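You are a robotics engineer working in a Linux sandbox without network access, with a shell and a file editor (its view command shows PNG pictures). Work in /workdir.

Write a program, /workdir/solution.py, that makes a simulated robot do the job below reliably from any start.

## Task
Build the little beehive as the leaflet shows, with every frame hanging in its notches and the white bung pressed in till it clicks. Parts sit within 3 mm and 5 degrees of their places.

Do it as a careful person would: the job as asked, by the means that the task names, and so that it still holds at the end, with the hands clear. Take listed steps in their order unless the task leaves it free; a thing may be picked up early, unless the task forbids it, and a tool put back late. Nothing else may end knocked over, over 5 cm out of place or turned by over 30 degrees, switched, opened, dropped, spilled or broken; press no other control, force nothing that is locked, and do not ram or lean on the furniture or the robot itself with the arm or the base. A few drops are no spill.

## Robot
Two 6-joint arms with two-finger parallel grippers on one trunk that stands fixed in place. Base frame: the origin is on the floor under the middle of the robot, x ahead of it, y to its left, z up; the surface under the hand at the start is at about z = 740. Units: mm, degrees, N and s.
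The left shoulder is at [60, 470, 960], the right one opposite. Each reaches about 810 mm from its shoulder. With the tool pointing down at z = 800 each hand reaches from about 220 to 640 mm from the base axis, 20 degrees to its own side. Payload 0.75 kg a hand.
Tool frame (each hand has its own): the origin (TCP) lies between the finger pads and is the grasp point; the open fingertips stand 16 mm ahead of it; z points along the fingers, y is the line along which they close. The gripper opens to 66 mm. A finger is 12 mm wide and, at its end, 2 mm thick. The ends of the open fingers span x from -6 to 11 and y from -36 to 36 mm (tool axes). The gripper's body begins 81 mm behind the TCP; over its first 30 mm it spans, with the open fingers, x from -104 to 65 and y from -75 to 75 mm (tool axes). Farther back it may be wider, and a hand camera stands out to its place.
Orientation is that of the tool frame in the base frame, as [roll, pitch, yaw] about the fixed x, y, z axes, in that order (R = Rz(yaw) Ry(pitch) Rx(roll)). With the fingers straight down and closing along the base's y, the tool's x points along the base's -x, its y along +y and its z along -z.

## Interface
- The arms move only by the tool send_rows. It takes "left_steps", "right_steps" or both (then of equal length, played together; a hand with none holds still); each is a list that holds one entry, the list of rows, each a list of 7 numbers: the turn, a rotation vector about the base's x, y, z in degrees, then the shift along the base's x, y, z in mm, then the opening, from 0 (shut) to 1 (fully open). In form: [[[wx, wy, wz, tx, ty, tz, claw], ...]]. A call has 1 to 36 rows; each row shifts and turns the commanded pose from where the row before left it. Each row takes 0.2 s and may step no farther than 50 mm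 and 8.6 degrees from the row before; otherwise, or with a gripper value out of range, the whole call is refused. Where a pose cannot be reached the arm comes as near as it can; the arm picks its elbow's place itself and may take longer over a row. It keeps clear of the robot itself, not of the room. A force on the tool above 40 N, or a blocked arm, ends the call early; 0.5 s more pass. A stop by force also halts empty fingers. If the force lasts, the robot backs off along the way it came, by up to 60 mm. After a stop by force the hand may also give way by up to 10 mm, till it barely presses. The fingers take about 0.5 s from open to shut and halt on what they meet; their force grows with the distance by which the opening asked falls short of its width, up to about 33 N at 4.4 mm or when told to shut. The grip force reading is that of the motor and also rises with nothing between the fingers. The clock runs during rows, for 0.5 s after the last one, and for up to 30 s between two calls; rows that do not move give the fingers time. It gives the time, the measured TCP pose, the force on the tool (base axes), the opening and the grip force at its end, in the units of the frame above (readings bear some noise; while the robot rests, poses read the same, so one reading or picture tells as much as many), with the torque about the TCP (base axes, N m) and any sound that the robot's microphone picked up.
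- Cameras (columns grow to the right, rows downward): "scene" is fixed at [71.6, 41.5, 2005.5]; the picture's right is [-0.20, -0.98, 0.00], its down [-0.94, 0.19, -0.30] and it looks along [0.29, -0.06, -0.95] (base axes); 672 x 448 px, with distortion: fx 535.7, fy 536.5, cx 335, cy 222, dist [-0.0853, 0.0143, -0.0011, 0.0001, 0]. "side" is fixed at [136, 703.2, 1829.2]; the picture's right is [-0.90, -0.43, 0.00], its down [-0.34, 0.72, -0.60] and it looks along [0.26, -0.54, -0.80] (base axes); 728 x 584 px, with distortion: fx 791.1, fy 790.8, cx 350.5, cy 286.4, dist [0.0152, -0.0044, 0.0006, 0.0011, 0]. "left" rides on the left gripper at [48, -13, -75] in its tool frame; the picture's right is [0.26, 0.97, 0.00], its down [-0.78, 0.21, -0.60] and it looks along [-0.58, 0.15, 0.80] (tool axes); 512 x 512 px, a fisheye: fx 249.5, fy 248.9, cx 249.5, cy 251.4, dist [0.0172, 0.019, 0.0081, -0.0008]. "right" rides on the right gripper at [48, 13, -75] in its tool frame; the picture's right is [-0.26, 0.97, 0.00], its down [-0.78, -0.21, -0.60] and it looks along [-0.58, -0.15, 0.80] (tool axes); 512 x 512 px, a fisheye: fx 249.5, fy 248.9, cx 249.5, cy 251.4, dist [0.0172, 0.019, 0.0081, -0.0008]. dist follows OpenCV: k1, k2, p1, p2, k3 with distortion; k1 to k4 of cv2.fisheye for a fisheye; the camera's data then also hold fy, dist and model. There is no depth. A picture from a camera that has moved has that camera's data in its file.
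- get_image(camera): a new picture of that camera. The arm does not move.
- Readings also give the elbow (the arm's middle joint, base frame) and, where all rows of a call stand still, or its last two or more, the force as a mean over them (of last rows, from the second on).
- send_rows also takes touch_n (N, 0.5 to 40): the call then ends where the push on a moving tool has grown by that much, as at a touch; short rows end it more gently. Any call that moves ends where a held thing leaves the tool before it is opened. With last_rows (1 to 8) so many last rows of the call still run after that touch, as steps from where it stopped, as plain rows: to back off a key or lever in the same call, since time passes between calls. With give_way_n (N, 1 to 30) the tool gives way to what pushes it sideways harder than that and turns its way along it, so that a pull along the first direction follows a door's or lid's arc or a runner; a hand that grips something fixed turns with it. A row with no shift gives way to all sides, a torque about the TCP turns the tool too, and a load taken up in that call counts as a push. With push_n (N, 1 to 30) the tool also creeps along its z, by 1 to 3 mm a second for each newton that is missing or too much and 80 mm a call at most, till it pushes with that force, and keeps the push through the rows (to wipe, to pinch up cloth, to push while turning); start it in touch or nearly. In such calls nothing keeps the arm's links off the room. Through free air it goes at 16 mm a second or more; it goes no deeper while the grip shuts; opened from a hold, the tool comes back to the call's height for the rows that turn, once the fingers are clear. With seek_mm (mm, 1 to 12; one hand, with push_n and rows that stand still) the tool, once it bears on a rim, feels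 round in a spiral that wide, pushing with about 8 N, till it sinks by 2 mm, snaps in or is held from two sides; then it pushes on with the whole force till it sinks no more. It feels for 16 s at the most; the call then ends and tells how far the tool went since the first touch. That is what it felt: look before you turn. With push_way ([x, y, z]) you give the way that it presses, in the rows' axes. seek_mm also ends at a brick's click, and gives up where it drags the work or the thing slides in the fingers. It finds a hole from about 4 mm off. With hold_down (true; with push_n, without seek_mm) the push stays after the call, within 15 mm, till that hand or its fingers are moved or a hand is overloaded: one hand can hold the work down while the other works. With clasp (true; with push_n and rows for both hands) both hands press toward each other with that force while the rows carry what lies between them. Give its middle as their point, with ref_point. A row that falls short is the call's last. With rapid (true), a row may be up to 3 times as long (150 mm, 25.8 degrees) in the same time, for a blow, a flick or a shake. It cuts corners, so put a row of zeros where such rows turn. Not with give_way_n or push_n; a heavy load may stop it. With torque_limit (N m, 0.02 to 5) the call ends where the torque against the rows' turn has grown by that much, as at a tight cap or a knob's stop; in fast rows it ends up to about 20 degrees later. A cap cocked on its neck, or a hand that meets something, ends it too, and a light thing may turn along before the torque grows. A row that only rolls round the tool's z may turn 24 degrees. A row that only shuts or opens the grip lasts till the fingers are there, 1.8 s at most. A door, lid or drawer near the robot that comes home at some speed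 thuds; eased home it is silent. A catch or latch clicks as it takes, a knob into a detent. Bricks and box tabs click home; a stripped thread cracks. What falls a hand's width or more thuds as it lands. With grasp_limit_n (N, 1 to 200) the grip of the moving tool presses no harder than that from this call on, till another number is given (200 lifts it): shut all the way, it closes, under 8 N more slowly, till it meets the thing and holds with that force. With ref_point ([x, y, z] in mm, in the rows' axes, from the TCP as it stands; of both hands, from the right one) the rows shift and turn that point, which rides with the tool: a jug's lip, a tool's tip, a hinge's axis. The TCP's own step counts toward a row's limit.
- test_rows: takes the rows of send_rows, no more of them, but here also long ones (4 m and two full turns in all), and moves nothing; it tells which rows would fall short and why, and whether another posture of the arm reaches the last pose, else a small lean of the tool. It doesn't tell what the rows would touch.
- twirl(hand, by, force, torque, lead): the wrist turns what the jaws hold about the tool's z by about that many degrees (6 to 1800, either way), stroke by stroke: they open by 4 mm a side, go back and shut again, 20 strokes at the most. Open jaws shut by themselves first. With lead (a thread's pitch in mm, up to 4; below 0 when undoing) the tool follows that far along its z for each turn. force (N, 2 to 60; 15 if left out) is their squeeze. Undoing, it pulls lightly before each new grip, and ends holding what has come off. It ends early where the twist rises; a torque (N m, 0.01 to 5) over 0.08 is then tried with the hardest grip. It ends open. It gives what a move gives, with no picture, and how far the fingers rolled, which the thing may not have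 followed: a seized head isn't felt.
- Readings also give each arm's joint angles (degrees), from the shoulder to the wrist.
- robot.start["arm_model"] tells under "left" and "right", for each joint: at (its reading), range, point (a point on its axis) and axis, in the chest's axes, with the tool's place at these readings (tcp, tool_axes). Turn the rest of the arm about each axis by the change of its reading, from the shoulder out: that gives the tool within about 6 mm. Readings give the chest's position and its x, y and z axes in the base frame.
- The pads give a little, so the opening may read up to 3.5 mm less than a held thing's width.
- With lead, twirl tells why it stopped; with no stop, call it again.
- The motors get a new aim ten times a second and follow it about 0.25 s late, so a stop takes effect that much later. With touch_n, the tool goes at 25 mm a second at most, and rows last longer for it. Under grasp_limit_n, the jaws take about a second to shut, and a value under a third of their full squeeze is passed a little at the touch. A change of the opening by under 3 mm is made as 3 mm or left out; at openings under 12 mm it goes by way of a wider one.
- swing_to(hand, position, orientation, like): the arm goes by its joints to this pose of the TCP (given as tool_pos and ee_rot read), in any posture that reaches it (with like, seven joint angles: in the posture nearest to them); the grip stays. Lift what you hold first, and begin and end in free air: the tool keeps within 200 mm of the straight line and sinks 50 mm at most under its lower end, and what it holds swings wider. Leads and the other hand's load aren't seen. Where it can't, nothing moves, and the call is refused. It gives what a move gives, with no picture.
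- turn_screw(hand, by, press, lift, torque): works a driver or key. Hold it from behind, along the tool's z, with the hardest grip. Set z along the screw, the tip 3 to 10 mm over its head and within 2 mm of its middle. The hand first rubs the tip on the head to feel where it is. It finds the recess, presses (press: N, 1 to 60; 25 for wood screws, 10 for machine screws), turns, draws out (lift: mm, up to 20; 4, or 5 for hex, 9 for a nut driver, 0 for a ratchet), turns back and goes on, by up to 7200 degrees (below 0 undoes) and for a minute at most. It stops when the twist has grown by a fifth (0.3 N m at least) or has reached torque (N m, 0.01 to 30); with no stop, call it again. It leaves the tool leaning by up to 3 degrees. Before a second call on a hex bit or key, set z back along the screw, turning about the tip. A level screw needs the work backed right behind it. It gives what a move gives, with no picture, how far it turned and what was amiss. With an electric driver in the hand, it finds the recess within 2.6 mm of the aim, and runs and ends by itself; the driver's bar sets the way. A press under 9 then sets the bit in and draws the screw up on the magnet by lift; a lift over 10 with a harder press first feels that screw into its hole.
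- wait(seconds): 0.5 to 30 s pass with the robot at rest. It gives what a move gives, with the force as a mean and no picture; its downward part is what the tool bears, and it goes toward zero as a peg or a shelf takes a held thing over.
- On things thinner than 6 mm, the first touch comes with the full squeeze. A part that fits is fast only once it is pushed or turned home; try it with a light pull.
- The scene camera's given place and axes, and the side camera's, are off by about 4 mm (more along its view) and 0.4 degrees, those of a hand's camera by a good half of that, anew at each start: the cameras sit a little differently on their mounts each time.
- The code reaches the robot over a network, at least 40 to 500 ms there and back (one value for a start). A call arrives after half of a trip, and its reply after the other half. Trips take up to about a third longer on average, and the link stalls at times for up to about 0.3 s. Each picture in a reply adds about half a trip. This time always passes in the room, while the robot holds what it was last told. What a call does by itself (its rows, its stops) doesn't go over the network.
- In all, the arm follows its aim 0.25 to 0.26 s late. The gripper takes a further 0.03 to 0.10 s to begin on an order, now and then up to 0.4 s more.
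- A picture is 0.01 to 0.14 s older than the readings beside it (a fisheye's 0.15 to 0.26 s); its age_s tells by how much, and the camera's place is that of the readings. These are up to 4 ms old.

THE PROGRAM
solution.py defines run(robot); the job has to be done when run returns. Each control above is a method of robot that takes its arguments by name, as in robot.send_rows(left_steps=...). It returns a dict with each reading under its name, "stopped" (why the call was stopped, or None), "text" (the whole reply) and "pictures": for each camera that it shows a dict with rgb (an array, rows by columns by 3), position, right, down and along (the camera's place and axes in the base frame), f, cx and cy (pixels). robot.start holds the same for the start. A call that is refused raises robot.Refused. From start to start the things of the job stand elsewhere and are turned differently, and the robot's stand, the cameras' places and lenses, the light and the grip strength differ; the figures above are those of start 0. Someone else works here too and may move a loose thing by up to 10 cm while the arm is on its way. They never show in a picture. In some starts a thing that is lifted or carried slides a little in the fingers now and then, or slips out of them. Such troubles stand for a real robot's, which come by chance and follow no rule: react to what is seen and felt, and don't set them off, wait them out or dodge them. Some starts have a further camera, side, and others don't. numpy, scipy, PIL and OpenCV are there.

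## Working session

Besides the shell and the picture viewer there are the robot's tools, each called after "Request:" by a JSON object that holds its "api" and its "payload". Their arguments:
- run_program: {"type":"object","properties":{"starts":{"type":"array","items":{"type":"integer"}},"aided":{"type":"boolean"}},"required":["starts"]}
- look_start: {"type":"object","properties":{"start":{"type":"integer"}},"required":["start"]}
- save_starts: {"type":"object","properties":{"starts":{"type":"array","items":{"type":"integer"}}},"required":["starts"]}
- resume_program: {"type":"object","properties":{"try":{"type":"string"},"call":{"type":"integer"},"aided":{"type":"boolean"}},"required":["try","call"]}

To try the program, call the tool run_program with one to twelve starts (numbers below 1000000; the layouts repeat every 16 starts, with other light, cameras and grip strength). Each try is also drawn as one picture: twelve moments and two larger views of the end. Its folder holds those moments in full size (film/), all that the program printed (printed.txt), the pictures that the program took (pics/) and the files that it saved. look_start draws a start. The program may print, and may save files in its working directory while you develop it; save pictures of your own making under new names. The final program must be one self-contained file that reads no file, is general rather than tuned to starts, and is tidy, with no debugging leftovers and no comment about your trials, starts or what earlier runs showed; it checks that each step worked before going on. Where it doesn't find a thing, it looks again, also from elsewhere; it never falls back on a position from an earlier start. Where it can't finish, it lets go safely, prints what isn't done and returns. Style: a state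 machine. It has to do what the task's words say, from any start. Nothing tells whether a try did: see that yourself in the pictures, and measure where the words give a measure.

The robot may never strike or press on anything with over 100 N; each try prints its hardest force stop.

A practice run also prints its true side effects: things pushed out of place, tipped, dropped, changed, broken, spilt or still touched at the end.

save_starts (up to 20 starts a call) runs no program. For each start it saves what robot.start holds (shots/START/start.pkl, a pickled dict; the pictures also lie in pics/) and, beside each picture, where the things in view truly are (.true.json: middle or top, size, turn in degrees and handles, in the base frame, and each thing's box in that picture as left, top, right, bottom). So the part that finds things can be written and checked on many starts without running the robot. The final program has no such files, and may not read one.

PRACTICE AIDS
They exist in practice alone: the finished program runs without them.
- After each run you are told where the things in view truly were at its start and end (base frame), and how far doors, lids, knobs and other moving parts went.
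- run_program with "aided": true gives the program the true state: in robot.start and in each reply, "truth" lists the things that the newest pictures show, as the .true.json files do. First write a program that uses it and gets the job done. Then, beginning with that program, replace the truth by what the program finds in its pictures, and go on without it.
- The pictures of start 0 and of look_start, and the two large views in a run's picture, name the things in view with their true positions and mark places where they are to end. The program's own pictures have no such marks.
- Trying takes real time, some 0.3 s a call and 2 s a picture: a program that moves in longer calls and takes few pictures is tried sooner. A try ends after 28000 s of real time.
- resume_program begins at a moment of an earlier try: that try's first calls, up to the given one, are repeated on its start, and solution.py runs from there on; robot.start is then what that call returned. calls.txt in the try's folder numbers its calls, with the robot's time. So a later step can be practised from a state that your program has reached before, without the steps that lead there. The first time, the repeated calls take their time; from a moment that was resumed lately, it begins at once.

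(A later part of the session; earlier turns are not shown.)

```bash
cd /workdir/src; cat h_plan.py j_hands.py
```

```text
# ---------------------------------------------------------------------------------------------------- planning

HIVE_MIDDLE = at(x=-20)


def outline(shape, T):
    return cv2.convexHull(np.float32(apply(T, shape.corners)[:, :2]))[:, 0]


class TableMap:
    """How far each spot lies from some (shape, pose) pairs, and from just beyond the table's edge."""
    CELL = 2.0

    def __init__(self, obstacles, table):
        free = np.zeros(np.int32(np.ptp(WORK_AREA, axis=0) / self.CELL)[::-1], np.uint8)
        cv2.fillConvexPoly(free, self.cells(table), 1)
        free = cv2.dilate(free, np.ones((11, 11)))
        for shape, T in obstacles:
            cv2.fillConvexPoly(free, self.cells(outline(shape, T)), 0)
        self.distance = (ndimage.distance_transform_edt(free) - ndimage.distance_transform_edt(1 - free)) * self.CELL

    def cells(self, spots):
        return np.int32(np.rint((np.clip(spots, WORK_AREA[0], WORK_AREA[1] - self.CELL) - WORK_AREA[0]) / self.CELL))

    def room(self, stands, half):
        """The clearance of a rectangle with these half sizes at each stand (x, y, yaw)."""
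        grid = np.array(list(itertools.product(*(np.linspace(-h, h, int(h / 8) + 2) for h in half))))
        grid = grid[(abs(grid) == half).any(1) | (np.arange(len(grid)) % 3 == 0)]
        cos, sin = np.cos(np.radians(stands[:, 2])), np.sin(np.radians(stands[:, 2]))
        least = np.inf
        for x, y in grid:
            i, j = self.cells(stands[:, :2] + np.c_[cos * x - sin * y, sin * x + cos * y]).T
            least = np.minimum(least, self.distance[j, i])
        return least


class HiveRoutes:
    """All stands (x, y, yaw) of the hive's middle on a grid, and the cost of sliding it between them."""
    AXES = (np.arange(310, 721, 10.0), np.arange(-330, 201, 10.0), np.arange(-180, 180, 7.5))
    HALF = (139, 74)
    SHIFT_COST = 1.5

    def __init__(self, table, start):
        axes = [axis + value - axis[abs(axis - value).argmin()] for axis, value in zip(self.AXES, start)]
        stands = np.stack(np.meshgrid(*axes, indexing='ij'), -1)
        room = table.room(stands.reshape(-1, 3), self.HALF).reshape(stands.shape[:3])
        free = room >= min(5, table.room(start[None], self.HALF)[0] - 1)
        self.stands, self.toll = stands[free], 1 + np.maximum(0, 16 - room[free]) ** 2 / 30
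        self.here = norm(self.stands - start, axis=1).argmin()
        number = np.pad(np.where(free, np.cumsum(free).reshape(free.shape) - 1, -1), ((1, 1), (1, 1), (0, 0)),
                        constant_values=-1)
        joins = []
        for step in list(itertools.product((-1, 0, 1), repeat=3))[:13]:
            other = np.roll(number, step, (0, 1, 2))
            a, b = number[(number >= 0) & (other >= 0)], other[(number >= 0) & (other >= 0)]
            joins.append((norm(np.multiply(step, (0.04, 0.04, 0.1))) * (self.toll[a] + self.toll[b]) / 2, a, b))
        cost, a, b = map(np.concatenate, zip(*joins))
        count = len(self.stands)
        self.graph = sparse.csr_matrix((np.r_[cost, cost], (np.r_[a, b], np.r_[b, a])), (count, count + 1))

    def cheapest(self, costs):
        """The least total of steps that have these costs by stand, and the route that leads to each step."""
        ahead, count, choices = 0, len(self.stands), []
        for number, cost in reversed(list(enumerate(costs))):
            staying = ahead + np.minimum(cost, OUT_OF_REACH) + 0.01
            graph = sparse.vstack([self.graph * (1 + 0.04 * number), sparse.csr_matrix(np.r_[staying, 0])])
            moving, toward = csgraph.dijkstra(graph, indices=count, return_predecessors=True)
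            ahead = np.minimum(staying, moving[:count] + self.SHIFT_COST)
            choices.insert(0, (ahead < staying, toward))
        path, routes = [self.here], []
        for moves, toward in choices:
            path = path[-1:]
            while moves[path[0]] and toward[path[-1]] != count:
                path.append(toward[path[-1]])
            routes.append(np.c_[self.stands[path, :2], np.unwrap(self.stands[path, 2], period=360)])
        return ahead[self.here], routes

    def plan(self, steps):
        """The cheapest routes, leaving out stands at which the hand would meet something."""
        costs = [step.cost(self.stands) for step in steps]
        for _ in range(12):
            total, routes = self.cheapest(costs)
            extras = [step.least_cost(hive_at(route[-1])) - cost[self.near(route[-1]).argmin()]
                      for step, route, cost in zip(steps, routes, costs)]
            if max(extras) < 2:
                break
            for extra, route, cost in zip(extras, routes, costs):
                cost += (extra >= 2) * extra * (self.near(route[-1]) < 25)
        return total + sum(extra for extra in extras if extra >= 2), routes

    def near(self, stand):
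        return np.hypot(norm(self.stands[:, :2] - stand[:2], axis=1), 2 * wrap(self.stands[:, 2] - stand[2]))


def stand_of(T):
    return np.r_[(T @ HIVE_MIDDLE)[:2, 3], yaw_of(T)]


def hive_at(stand):
    return at(*stand[:2], TABLE_Z, stand[2]) @ inverse(HIVE_MIDDLE)


OUT_OF_REACH = 50.0
Way = collections.namedtuple('Way', 'arm grip pick place slide cost')


class Reach:
    """What the best of some ways into a seat costs an arm, by the hive's distance and turn from its shoulder."""
    DISTANCES, TURNS = np.arange(380, 860, 10), np.arange(-180, 181, 5)
    HIVES = np.array([hive_at((d, 0, t)) for d, t in itertools.product(DISTANCES, TURNS)])

    def __init__(self, arm, seat, ways):
        self.arm, self.ways = arm, ways
        above = seat.approach[0].height
        self.tools = np.array([[at(z=z) @ way.place @ way.grip.tool for z in (way.slide, above)] for way in ways])
        best = np.full(len(self.HIVES), OUT_OF_REACH)
        for way, tools in zip(ways, np.round(at(z=-SHOULDER[arm.side][2]) @ self.tools, 6) + 0):
            best = np.minimum(best, way.cost + self.efforts(tools.tobytes()))
        self.table = best.reshape(len(self.DISTANCES), -1)

    @staticmethod
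    @functools.lru_cache(None)
    def efforts(tools):
        return np.float16(effort(joints_for(Reach.HIVES @ np.frombuffer(tools).reshape(2, 1, 4, 4))).max(0))

    def cost(self, stands, margin=6):
        x, y = (stands[:, :2] - self.arm.shoulder.pose[:2, 3]).T
        turn = wrap(stands[:, 2] - np.degrees(np.arctan2(y, x)))
        cells = [(np.hypot(x, y) + margin - self.DISTANCES[0]) / 10, (turn - self.TURNS[0]) / 5]
        return ndimage.map_coordinates(self.table, cells, order=1, cval=OUT_OF_REACH)

    def priced(self, hive):
        costs = effort(self.arm.posture(hive @ self.tools)).max(1)
        return [way._replace(cost=way.cost + cost) for way, cost in zip(self.ways, costs)]


class Step:
    """A part, its seat, and the ways in which the arms can take it there past some obstacles."""

    def __init__(self, arms, seat, part, obstacles, failures):
        self.seat, self.part, self.obstacles = seat, part, obstacles
        if part.fallen and part.root.kind == 'floor':
            obstacles = obstacles + self.built(part.root.pose)
        picks = [picks_of(*pair, part, obstacles, failures) for pair in (arms, arms[::-1])]
        self.too_far = not any(grip in own for own in picks for grip, *_ in ways_into(seat))
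        if self.too_far:        # it will be drawn nearer first
            nearest = min(arms, key=lambda arm: apart(arm.shoulder.pose, part.pose)[0])
            picks = [dict.fromkeys(grips_of(part.kind) if arm is nearest else [], Pick()) for arm in arms]
        ways = [[Way(arm, grip, own[grip], place, slide, cost + own[grip].cost + failures[arm, grip])
                 for grip, place, slide, cost in ways_into(seat) if grip in own] for arm, own in zip(arms, picks)]
        self.reaches = [Reach(arm, seat, own) for arm, own in zip(arms, ways) if own]

    def built(self, hive):
        return [(shape, hive @ T) for shape, T in self.seat.hive]

    def cost(self, stands):
        return np.min([reach.cost(stands) for reach in self.reaches], 0)

    def free_ways(self, hive):
        """The ways that are free with the hive at this pose, the cheapest first."""
        part, built = self.part, self.built(hive)
        for way in sorted((way for reach in self.reaches for way in reach.priced(hive)), key=lambda way: way.cost):
            first = way.pick.pinch or way.grip
            if (way.cost < np.inf and way.grip.room(hive @ at(z=way.slide) @ way.place, self.obstacles, 8) > 5
                    and (self.too_far or part.root.kind == 'floor' or first.room(part.pose, built, 24) > 5
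                         and first.room(first.hover(part) @ part.pose, built, FULL_OPENING) > 5)):
                yield way

    def least_cost(self, hive):
        return min(next((way.cost for way in self.free_ways(hive)), np.inf), OUT_OF_REACH)


# ---------------------------------------------------------------------------------------------------- handling

IN_HAND = np.array([0.8, 0.02, 0.8, 0.04, 1.6, 0.04])     # a held thing slides along the pads and swivels on them
RATTLE = (0.4, 0.4, 0, 0, 0, 0.2)
SLID = np.array([3, 3, 0, 0, 0, 3.5])
CREEP = np.array([0.15, 0.5, 0, 0, 0, 0.1])
LOOSE = ('feeder', 'excluder', 'frame')     # these have room to creep across the hive


def play_of(part):
    """How far from its seat a part may settle when it is let go; what hangs, hangs plumb."""
    return np.array([1, 1.8 if part.kind in LOOSE else 1, 2, 1, 0.25 if part.kind in ('frame', 'excluder') else 1, 1])


def misfit(part, goal):
    """How far, at most, a part's corners lie beside and above where they would be at the goal."""
    rim = part.shape.corners * (1, 1, 0) * (part.kind != 'bung')
    miss = apply(part.pose, rim) - apply(goal, rim)
    return norm(miss[:, :2], axis=1).max(), miss[:, 2].max()


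class Hands(Bench):
    """Taking, sliding, steering and letting go of things."""

    def widest_gap(self, grip, T, gaps, obstacles):
        return max(gaps, key=lambda gap: min(grip.room(T, obstacles, gap), 3) + gap / 20)

    def reach_for(self, arm, body, grip, lean=0):
        """Puts the open fingers round a thing."""
        def goal(height):
            return arm.within_reach(grip.hover(body, height) @ body.pose @ turned(x=lean) @ grip.tool)

        tips = inverse(grip.tool) @ pose(apply(grip.tool, FINGERTIP))
        if body is self.hive or not self.other(arm).load and apart(self.other(arm).tool.pose, goal(0))[0] < 330:
            self.park(self.other(arm))
        self.post(arm, goal(HOVER))
        self.confirm(arm, body)
        if not lean:
            gap = self.widest_gap(grip, body.pose, (8, 12, 18, 24), self.obstacles())
            arm.opening = min(grip.width + min(gap, 14 if self.other(arm).load else gap), FULL_OPENING)
        arm.way_out = grip.hover(body, 1)[:3, 3]
        for height in (38, 0):
            arm.guide(tips, goal(height) @ tips)
        self.confirm(arm, body, POOR_MATCH)
        if apart(arm.tool.pose @ tips, goal(0) @ tips)[0] > 1.2:
            arm.guide(tips, goal(0) @ tips)
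        if apart(arm.tool.pose @ tips, goal(0) @ tips)[0] > (7 if body.root.kind == 'rack' else 4.5):
            raise Setback(f'the fingers did not get round the {body.kind}')

    def shut_on(self, arm, body, grip):
        arm.relax()
        arm.open_to(0)
        if not max(grip.width - 4.5, 0.5) < arm.width < grip.width + 3:
            self.doubtful.append(body.root)
            raise Setback(f'the fingers missed the {body.kind}')

    def grasp(self, arm, part, grip, lean=0):
        """Shuts a hand on a part, which squares itself between the pads and rides with the tool from then on."""
        self.failures[arm, grip] += 1
        self.reach_for(arm, part, grip, lean)
        self.shut_on(arm, part, grip)
        if part.parent is not self.hive and not part.fallen:
            part.home = part.parent, flat(part.local, part.local[2, 3])
        part.root.loosen(ON_TABLE)
        skew = inverse(arm.tool.pose @ PAD) @ part.pose @ turned(x=lean) @ grip.tool @ PAD
        squared = pose(skew[:3, 3] * (1, 0, 1), turn_of(skew) * (0, 1, 0))
        part.put(arm.tool, PAD @ squared @ inverse(grip.tool @ PAD), (0.05,) * 6)
        part.loosen((0, 0.3, 0, 0.5, 0, 0.5), grip.tool @ PAD)
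        arm.load, arm.grip, arm.way_out, arm.clicks = part, grip, UP, 0

    def let_go(self, arm):
        """Opens as far as there is room, and draws the fingers clear."""
        arm.relax()
        here = Grip(arm.tool.pose, arm.width + 1)
        arm.open_to(here.width + self.widest_gap(here, np.eye(4), (4, 7, 10, 16), self.obstacles()))
        arm.load = None
        arm.rise(45, arm.way_out)
        self.rock_free(arm, here.tool)
        arm.way_out = UP

    def rock_free(self, arm, start):
        """A hand that is weighed down on its way out has something caught on a finger: it goes back and rocks."""
        for angle in (8, 10, 12, 14, 14):
            if arm.force[2] < -8 and apart(start, arm.tool.pose)[0] < 37:
                rocking = [start @ PAD @ turned(x=roll) @ inverse(PAD) for roll in (0, angle, -angle, 0)]
                path = arm.line(*rocking, pose(45 * arm.way_out) @ start, spacing=12)
                if arm.can_follow(path):
                    arm.follow(path, np.zeros(6))

    def slide(self, body, grips, path):
        """Slides a thing over the table along as much of a path as one grip allows."""
        others, options = self.obstacles(body), []
        for arm, grip in itertools.product(self.arms, grips):
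            costs = effort(arm.posture(path @ grip.tool))
            count = np.r_[costs, np.inf].argmax()
            if count > 1:
                options.append((grip.cost + costs[:count].max() + self.failures[arm, grip], count, arm, grip))
        best = np.inf, 0, None, None
        for cost, count, arm, grip in sorted(options, key=lambda option: option[0]):
            if cost < best[0] and min(grip.room(body.pose, self.obstacles(), 10),
                                      grip.room(at(z=HOVER) @ body.pose, others, FULL_OPENING) - 5) > 0.8:
                count = next((i for i in range(count) if grip.room(path[i], others, 16) < 6), count)
                cost += (count < len(path)) * 3 * len(path) / max(count - 1, 1e-9)
                best = min(best, (cost, count, arm, grip), key=lambda option: option[0])
        _, count, arm, grip = best
        if count < 2:
            raise Setback(f'no hand can slide the {body.kind}')
        self.failures[arm, grip] += 1
        self.reach_for(arm, body, grip)
        if grip.shut:
            self.shut_on(arm, body, grip)
        else:
            arm.open_to(grip.width + 5)
        pivot, lag = at(*(grip.tool @ PAD)[:3, 3]), np.eye(4)
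        doubt = Doubt(body, SLID, [turned(z=angle) for angle in (-7, 7, -14, 14)], pivot)
        stretches, urge = np.array_split(path[1:count], (count + 3) // 5), np.zeros(6)
        for stretch in stretches + [path[count - 1:count]] * 2:
            postures = arm.line(*(stretch @ lag @ grip.tool), spacing=12)
            body.hand_to(arm.tool)
            try:
                arm.follow(postures, urge)
            finally:
                body.put(None, flat(body.pose, TABLE_Z), 2 * ON_TABLE)
                body.loosen(SLID, pivot)
            self.look([arm], doubt)
            skew = inverse(body.pose @ pivot) @ arm.tool.pose @ inverse(grip.tool) @ pivot
            twist, slip = yaw_of(skew), norm(skew[:2, 3])
            lag, urge = pivot @ turned(z=twist) @ inverse(pivot), 0.9 * (urge + postures[-1] - arm.joints.reading)
            distance, angle = apart(body.pose, path[count - 1])
            dev_slide(self, arm, body, grip, stretch[-1])  # DEV
            if distance < 6 and angle < 3:
                self.failures[arm, grip] -= 1
                break
            working_loose = abs(twist) > 20 or grip.shut and (slip > 10 or arm.width > grip.width + 3)
            if working_loose or norm(arm.force) > 28 or self.agreement(body) < GOOD_MATCH - 0.1:
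                break
        self.let_go(arm)
        body.loosen(SLID, pivot)
        for part in self.group(body):
            part.loosen(RATTLE)
        arm.open_to(FULL_OPENING)
        self.look([arm], doubt)
        if not self.sees(body):
            self.doubtful.append(body)

    def post_watcher(self, arm, spot, tools, side, nearest):
        """Brings the free hand to where its camera sees a spot, clear of the working hand's poses, if it can."""
        watcher = self.other(arm)
        try:
            self.post(watcher, self.view_of(watcher, spot, self.hive, tools, side, nearest, lowest=0))
            return [watcher, arm]
        except Setback:
            if not watcher.command_known:
                raise
            self.park(watcher)
            return [arm]

    def watch(self, eyes, part, slip=1, thorough=False):
        """Looks where a held part is now; if thorough, also far along its handle.
        False if the pictures should show it and don't."""
        pad, down = inverse(part.local) @ PAD, -part.parent.pose[2, :3] * (1, 0, 1)
        spread = IN_HAND * (1, 1, 1, 1, 0.15 if part.kind == 'bung' else 1, 1)      # the bung gives no leverage
        swivels = [turned(y=angle) for angle in sorted(range(-91, 92, 13), key=abs) if abs(angle) < 30 or part.fallen]
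        doubt = Doubt(part, 4 * spread, [swivels[0], pose(8 * down), pose(16 * down), *swivels[1:]], pad)
        if thorough:
            length, along = np.ptp(part.shape.bounds, axis=0)[:2].max(), np.cross(down, (0, 1, 0))
            shifts = [pose(shift * along) for shift in (-12, 12, -24, 24, -36, 36) if abs(shift) < length / 4]
            doubt = doubt._replace(guesses=doubt.guesses + [A @ B for B in swivels for A in shifts], enough=SURE_MATCH)
        part.loosen(slip * spread, pad)
        self.look(eyes, Doubt(self.hive, 4 * ON_TABLE), doubt)
        return part.match > POOR_MATCH or part.shown < 25

    def steer(self, eyes, goal, station):
        """Brings a held part to a pose (a function of the belief) by sight. False if it snags on the way."""
        arm = eyes[-1]
        part, grasp, high = arm.load, arm.load.local, 0
        for _ in range(4):
            arm.guide(part.local, goal(), station.free, insist=high > 2, within=0.6 * station.within)
            self.hive.loosen((0.3 if station.free else 0.6) * ON_TABLE)
            if not self.watch(eyes, part, 0.5 if station.free else 1):
                return False
            aside, high = misfit(part, goal())
            dev_steer(self, arm, goal())  # DEV
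            if aside < station.within and high < 2 + min(station.spare, 5):
                return True
            if high > 3 and (misfit(part, arm.tool.pose @ grasp)[1] > 2.5 or arm.force[2] > 12):
                break
        return aside < station.within + 1 and high < 3 + station.spare
```

```bash
cd /workdir; ls runs/057_start301/pics | wc -l; ls runs/057_start301/pics | head -8; ls runs/057_start301/film; cat dev/tail.py; cat dev/ev; ls -d runs/05* | tr '\n' ' '; df -h . | tail -1; nproc
```

```text
702
000_left.json
000_left.png
000_right.json
000_right.png
000_scene.json
000_scene.png
000_side.json
000_side.png
00_0s.png
01_53s.png
02_123s.png
03_191s.png
04_288s.png
05_447s.png
06_640s.png
07_754s.png
08_881s.png
09_1013s.png
10_1261s.png
11_1370s.png

# ---- development aids
import pickle,time,os,traceback
LOG=open('log.txt','w');REC=[None]
np.set_printoptions(suppress=True,linewidth=200,precision=1,floatmode='fixed')
def log(*a): print('%d t%.0f'%(REC[0].n,REC[0].t),*[round(float(x),2) if isinstance(x,(float,np.floating)) else x for x in a],file=LOG,flush=True)
TRUE={'hive floor':('floor',(-20,0,69)),'notched side wall':('side wall',(0,0,50)),'end wall':('end wall',(0,0,50)),'entrance wall':('entrance wall',(0,-4,50)),'wax frame':('frame',(0,0,-42.5)),'queen excluder':('excluder',(0,0,-49)),'candy feeder':('feeder',(0,0,42)),'entrance gate':('gate',(0,-10,26)),'crown board':('crown board',(0,0,11)),'hive roof':('roof',(0,0,28)),'feed hole bung':('bung',(0,0,10)),'small parts block':('block',(0,0,13)),'slotted board':('rack',(0,0,10)),'frame cradle':('cradle',(0,0,51))}
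class Rec:
    def __init__(s,robot):
        s.robot=robot;s.start=robot.start;s.Refused=robot.Refused;s.n=0;s.t=0;s.truth=robot.start.get('truth');s.f=open('rec.pkl','wb');pickle.dump(('start',{},robot.start),s.f);REC[0]=s
    def __getattr__(s,name):
        def call(**kw):
            try: r=getattr(s.robot,name)(**kw)
            except s.Refused as e:
                log('REFUSED',name,e);pickle.dump((name,kw,str(e)),s.f);s.n+=1;raise
            s.n+=1;s.t=r.get('time',s.t);s.truth=r.get('truth',s.truth);pickle.dump((name,kw,r),s.f);s.f.flush()
            odd={k:v for k,v in r.items() if v and not k.startswith(('left_','right_','chest','left joints','right joints')) and k not in ('time','text','truth','pictures','stops so far')}
            if odd and odd!=s.__dict__.get('odd'): log('   >>',odd)
            s.odd=odd or s.__dict__.get('odd')
            return r
        return call
def true_poses(kind):
    return [(at(*t['centre'],t['yaw'])@pose(-np.array(TRUE[t['name']][1])),t) for t in REC[0].truth or [] if TRUE.get(t['name'],[0])[0]==kind]
def dev_true(body):
    c=true_poses(body.kind);h=true_poses('floor')
    if not c or not h: return ''
    T,t=min(c,key=lambda v:norm((v[0]-body.pose)[:3,3]))
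    if body.kind=='floor': return f"TRUE {t['centre']} {t['yaw']} tilt {t['tilt']}"
    m=TRUE[t['name']][1];return f"T-B {apply(inverse(h[0][0])@T,m)-apply(inverse(JOB[0].hive.pose)@body.pose,m)} tilt {t['tilt']}"
def tw(T): return np.r_[T[:3,3],turn_of(T)]
def dev_find(root,results):
    c=true_poses(root.kind) or [(T@inverse(L),t) for k,L in STANDS.get(root.kind,[])[-1:] for T,t in true_poses(k)]
    if c and results:
        d=tw(inverse(c[0][0])@max(results,key=lambda r:r[0])[1]@rest_pose(root));d[5]=0 if root.kind=='bung' else wrap(2*d[5])/2 if root.kind in('roof','feeder','crown board') else d[5]
        if norm(d[:2])>28 or abs(d[5])>14:
            log('BADFIND',root.kind,[round(float(r[0]),2) for r in results],d)
    return results
def dev_match(bench,*pictures):
    log('  look',' '.join(f'{k}{v.match:.1f}' for p in pictures for k,v in bench.cameras.items() if v is p.camera).replace('0.','.'),' '.join(f'{b.kind[:3]}{b.match:.1f}'.replace('0.','.') for b in bench.besides() if b.shown))
class Pk(pickle.Pickler):
    def persistent_id(s,o):
        if isinstance(o,type) and o.__name__ in globals() and globals()[o.__name__] is o: return ('class',o.__name__)
        if isinstance(o,Shape): return ('shape',[k for k in MODELS if shape_of(k) is o][0])
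        if isinstance(o,Seat) and o in LEAFLET: return ('seat',LEAFLET.index(o))
        if o is REC[0]: return ('robot',0)
def dev_snap(J,tag):
    f=f'{tag}{REC[0].n:04d}.pkl'
    if isinstance(REC[0],Rec) and not os.path.exists(f): Pk(open(f,'wb')).dump(J)
STOP=[14];NTR=[0]
JOB=[0]
def dev_state(J,state):
    JOB[0]=J;dev_snap(J,state.__name__)
    w=J.way
    log('==',state.__name__,J.part and J.part.kind,f'{w.arm.side} grip {w.grip.tool[:3,3]} tilt {np.degrees(np.arccos(-w.grip.tool[2,2])):.0f} lean {w.pick.lean} slide {w.slide} cost {w.cost:.1f}' if state.__name__=='take' else '')
def dev_trouble(J,t):
    log('TROUBLE',t);NTR[0]+=1
    if NTR[0]>=STOP[0]: raise RuntimeError('enough')
def dev_plan(J,total,steps): log('plan %.0f'%total,stand_of(J.hive.pose),' '.join('%s->(%.0f,%.0f,%.0f)'%(s.seat.kind[:3],*r[-1]) for s,r in zip(steps,J.routes) if len(r)>1))
def dev_steer(J,arm,goal):
    p=arm.load
    if p: log('  steer z%.0f'%(goal[2,3]-TABLE_Z-J.way.place[2,3]%TABLE_Z),'miss',tw(inverse(goal)@p.pose),'hand',tw(inverse(PAD)@p.local@J.way.grip.tool@PAD)[[0,2,4]],'Fz',arm.force[2],dev_true(p))
    else: log('  press',(arm.tool.pose@PAD-goal@PAD)[:3,3],arm.force,dev_true(J.part))
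def dev_slide(J,arm,body,grip,goal): log('  slide miss',tw(inverse(goal)@body.pose)[[0,1,5]],'grip',tw(inverse(body.pose@pose((grip.tool@PAD)[:3,3]))@arm.tool.pose@inverse(grip.tool)@pose((grip.tool@PAD)[:3,3])),'w',arm.width,'F',arm.force,'agree',J.agreement(body))
WEIGHS=[]
def dev_weigh(F,*a): WEIGHS.append(a)
def dev_trace(J,F,m):
    p=F.part;log('TRACE',p.kind,m,(p.pose@p.shape.centre)[:3,3],'z',p.pose[:3,2],'yaw %.0f tilt %.0f'%(yaw_of(p.pose),np.degrees(np.arccos(p.pose[2,2]))),[(t['centre'],t['yaw'],t['tilt']) for T,t in true_poses(p.kind) if t['tilt']>1 or p.kind!='frame'])
def dev_check(J,p): log('CHECK',p.kind,tw(inverse(J.way.place)@p.local),dev_true(p))
class Up(pickle.Unpickler):
    def persistent_load(s,p): return {'class':lambda n:globals()[n],'shape':shape_of,'seat':LEAFLET.__getitem__,'robot':lambda _:REC[0]}[p[0]](p[1])
def resumed(robot):
    import glob
    R=Rec(robot);t=robot.start.get('time',0)
    if not t and 'scene' in robot.start.get('pictures',{}) and 'left' in robot.start['pictures']: return Job(R)
    key=lambda r:[np.round(p['position'],0).tolist() for p in r.get('pictures',{}).values()]
    f=open('/workdir/dev/resume.txt').read().split()[0]
    J=Up(open('/workdir/runs/'+f+'.pkl','rb')).load();R.n=int(f[-4:]);state=getattr(J,f.split('/')[1][:-4])
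    log('RESUMED',f);exec(open('/workdir/dev/resume.txt').read().partition('\n')[2])
    orig=Job.survey
    def survey(s): Job.survey=orig;return state
    Job.survey=survey
    return J
def run(robot):
    try: resumed(robot).run()
    except Exception: log(traceback.format_exc())
    log('END cpu',time.process_time())
#!/bin/bash
# ev run [from-pattern] : the events of a run
for r in /workdir/runs/$1*; do echo "## $(basename $r)"; grep -E "DROP|TRACE [a-z ]* 0\.|TROUBLE|pick_up|hold_out|set_aside|shove|CHECK|Trace|Error|hardest|== take|true_up" $r/log.txt | awk '/DROP|TROUBLE/{f=1} NR==1&&!/^[0-9][0-9]? /{f=1} f{print} /CHECK/{f=0}' | sed 's/the commanded pose is now the measured one//;s/  */ /g;s/\.0\b//g' | cut -c1-${2:-150}; done
runs/050_start289 runs/050_start290 runs/050_start291 runs/050_start292 runs/050_start293 runs/050_start294 runs/050_start295 runs/050_start296 runs/050_start297 runs/050_start298 runs/050_start299 runs/050_start300 runs/051_start290 runs/052_start19 runs/052_start20 runs/052_start22 runs/052_start24 runs/052_start26 runs/052_start27 runs/053_start35 runs/053_start36 runs/053_start37 runs/053_start38 runs/053_start40 runs/053_start42 runs/053_start43 runs/053_start47 runs/054_start3 runs/055_start3 runs/056_start3 runs/057_start301 runs/057_start302 runs/057_start303 runs/057_start304 runs/057_start305 runs/057_start306 runs/057_start307 runs/057_start308 runs/057_start309 runs/057_start310 runs/057_start311 runs/057_start312 /dev/vda        252G   42G   40G  52% /
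2
```

```bash
cd /workdir/runs/057_start301; ls pics | grep png | tr '\n' ' ' | sed 's/\.png//g;s/_scene/S/g;s/_side/D/g;s/_left/L/g;s/_right/R/g' | tail -c 900; echo; ls ../057_start312/pics | grep png | tail -22 | tr '\n' ' '
```

```text
432L 433R 439L 440R 445L 446R 447S 450L 454L 457L 462L 466R 467L 472R 473L 475R 476L 478R 479L 481R 482L 487R 488L 489S 491L 495L 502L 507L 511R 512L 515R 516L 518R 519L 522R 523L 525R 526L 531R 532L 533S 535L 541L 544L 548L 551R 552L 554R 555L 558R 559L 564R 565L 567R 568L 573R 574L 575S 577L 584L 587L 590L 594R 595L 600R 601L 603R 604L 609R 610L 615R 616L 618R 619L 624R 625L 626S 628L 634L 637L 639L 642R 643L 647R 648L 650R 651L 657R 658L 660R 661L 666R 667L 668S 672L 678L 682L 684L 686L 691L 692S 694L 703L 707L 709L 711L 716L 717S 719R 724R 727R 732R 736L 737R 740L 741R 743L 744R 747L 748R 750L 751R 756L 757R 761L 762R 764L 765R 770L 771R 773L 774R 776L 777R 782L 783R 784S 787R 793R 800R 804R 808L 809R 811L 812R 818L 819R 821L 822R 824L 825R 837L 838R 840R 861L 862R 863S 865R 870R 874R 876R 878R 883R 884S 886R 890R 893R 898R 902L 903R 905L 906R 908L 909R 914L 915R 917L 918R 923L 924R 
355_right.png 356_left.png 358_right.png 359_left.png 361_right.png 362_left.png 364_right.png 366_left.png 371_right.png 372_left.png 373_scene.png 376_right.png 382_right.png 389_right.png 394_right.png 402_scene.png 403_side.png 406_right.png 408_right.png 411_right.png 412_scene.png 416_scene.png 
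```

View /workdir/runs/057_start301/film.png

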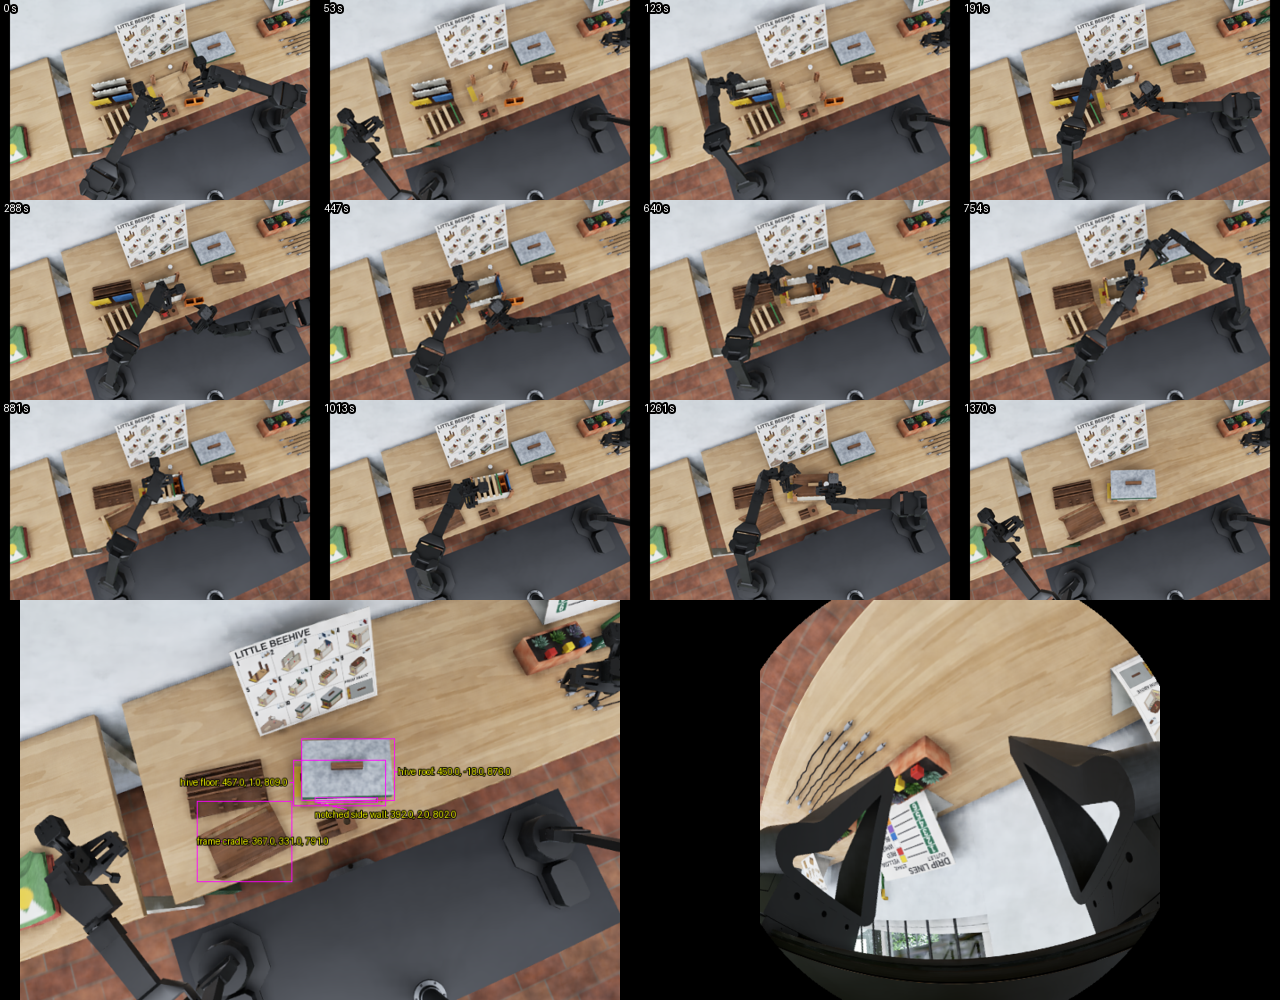

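```bash
cd /workdir/runs/057_start301/pics; python3 -c "
import cv2,numpy as np
n=['445_left','487_right','666_right','691_left','716_left','736_left']
im=[cv2.putText(cv2.resize(cv2.imread(x+'.png')[60:420,76:436],(540,540),interpolation=cv2.INTER_CUBIC),x,(5,20),0,.7,(0,255,0),2) for x in n]
cv2.imwrite('/workdir/dev/v301.png',np.vstack([np.hstack(im[:3]),np.hstack(im[3:])]))"
```

```text
(no output)
```

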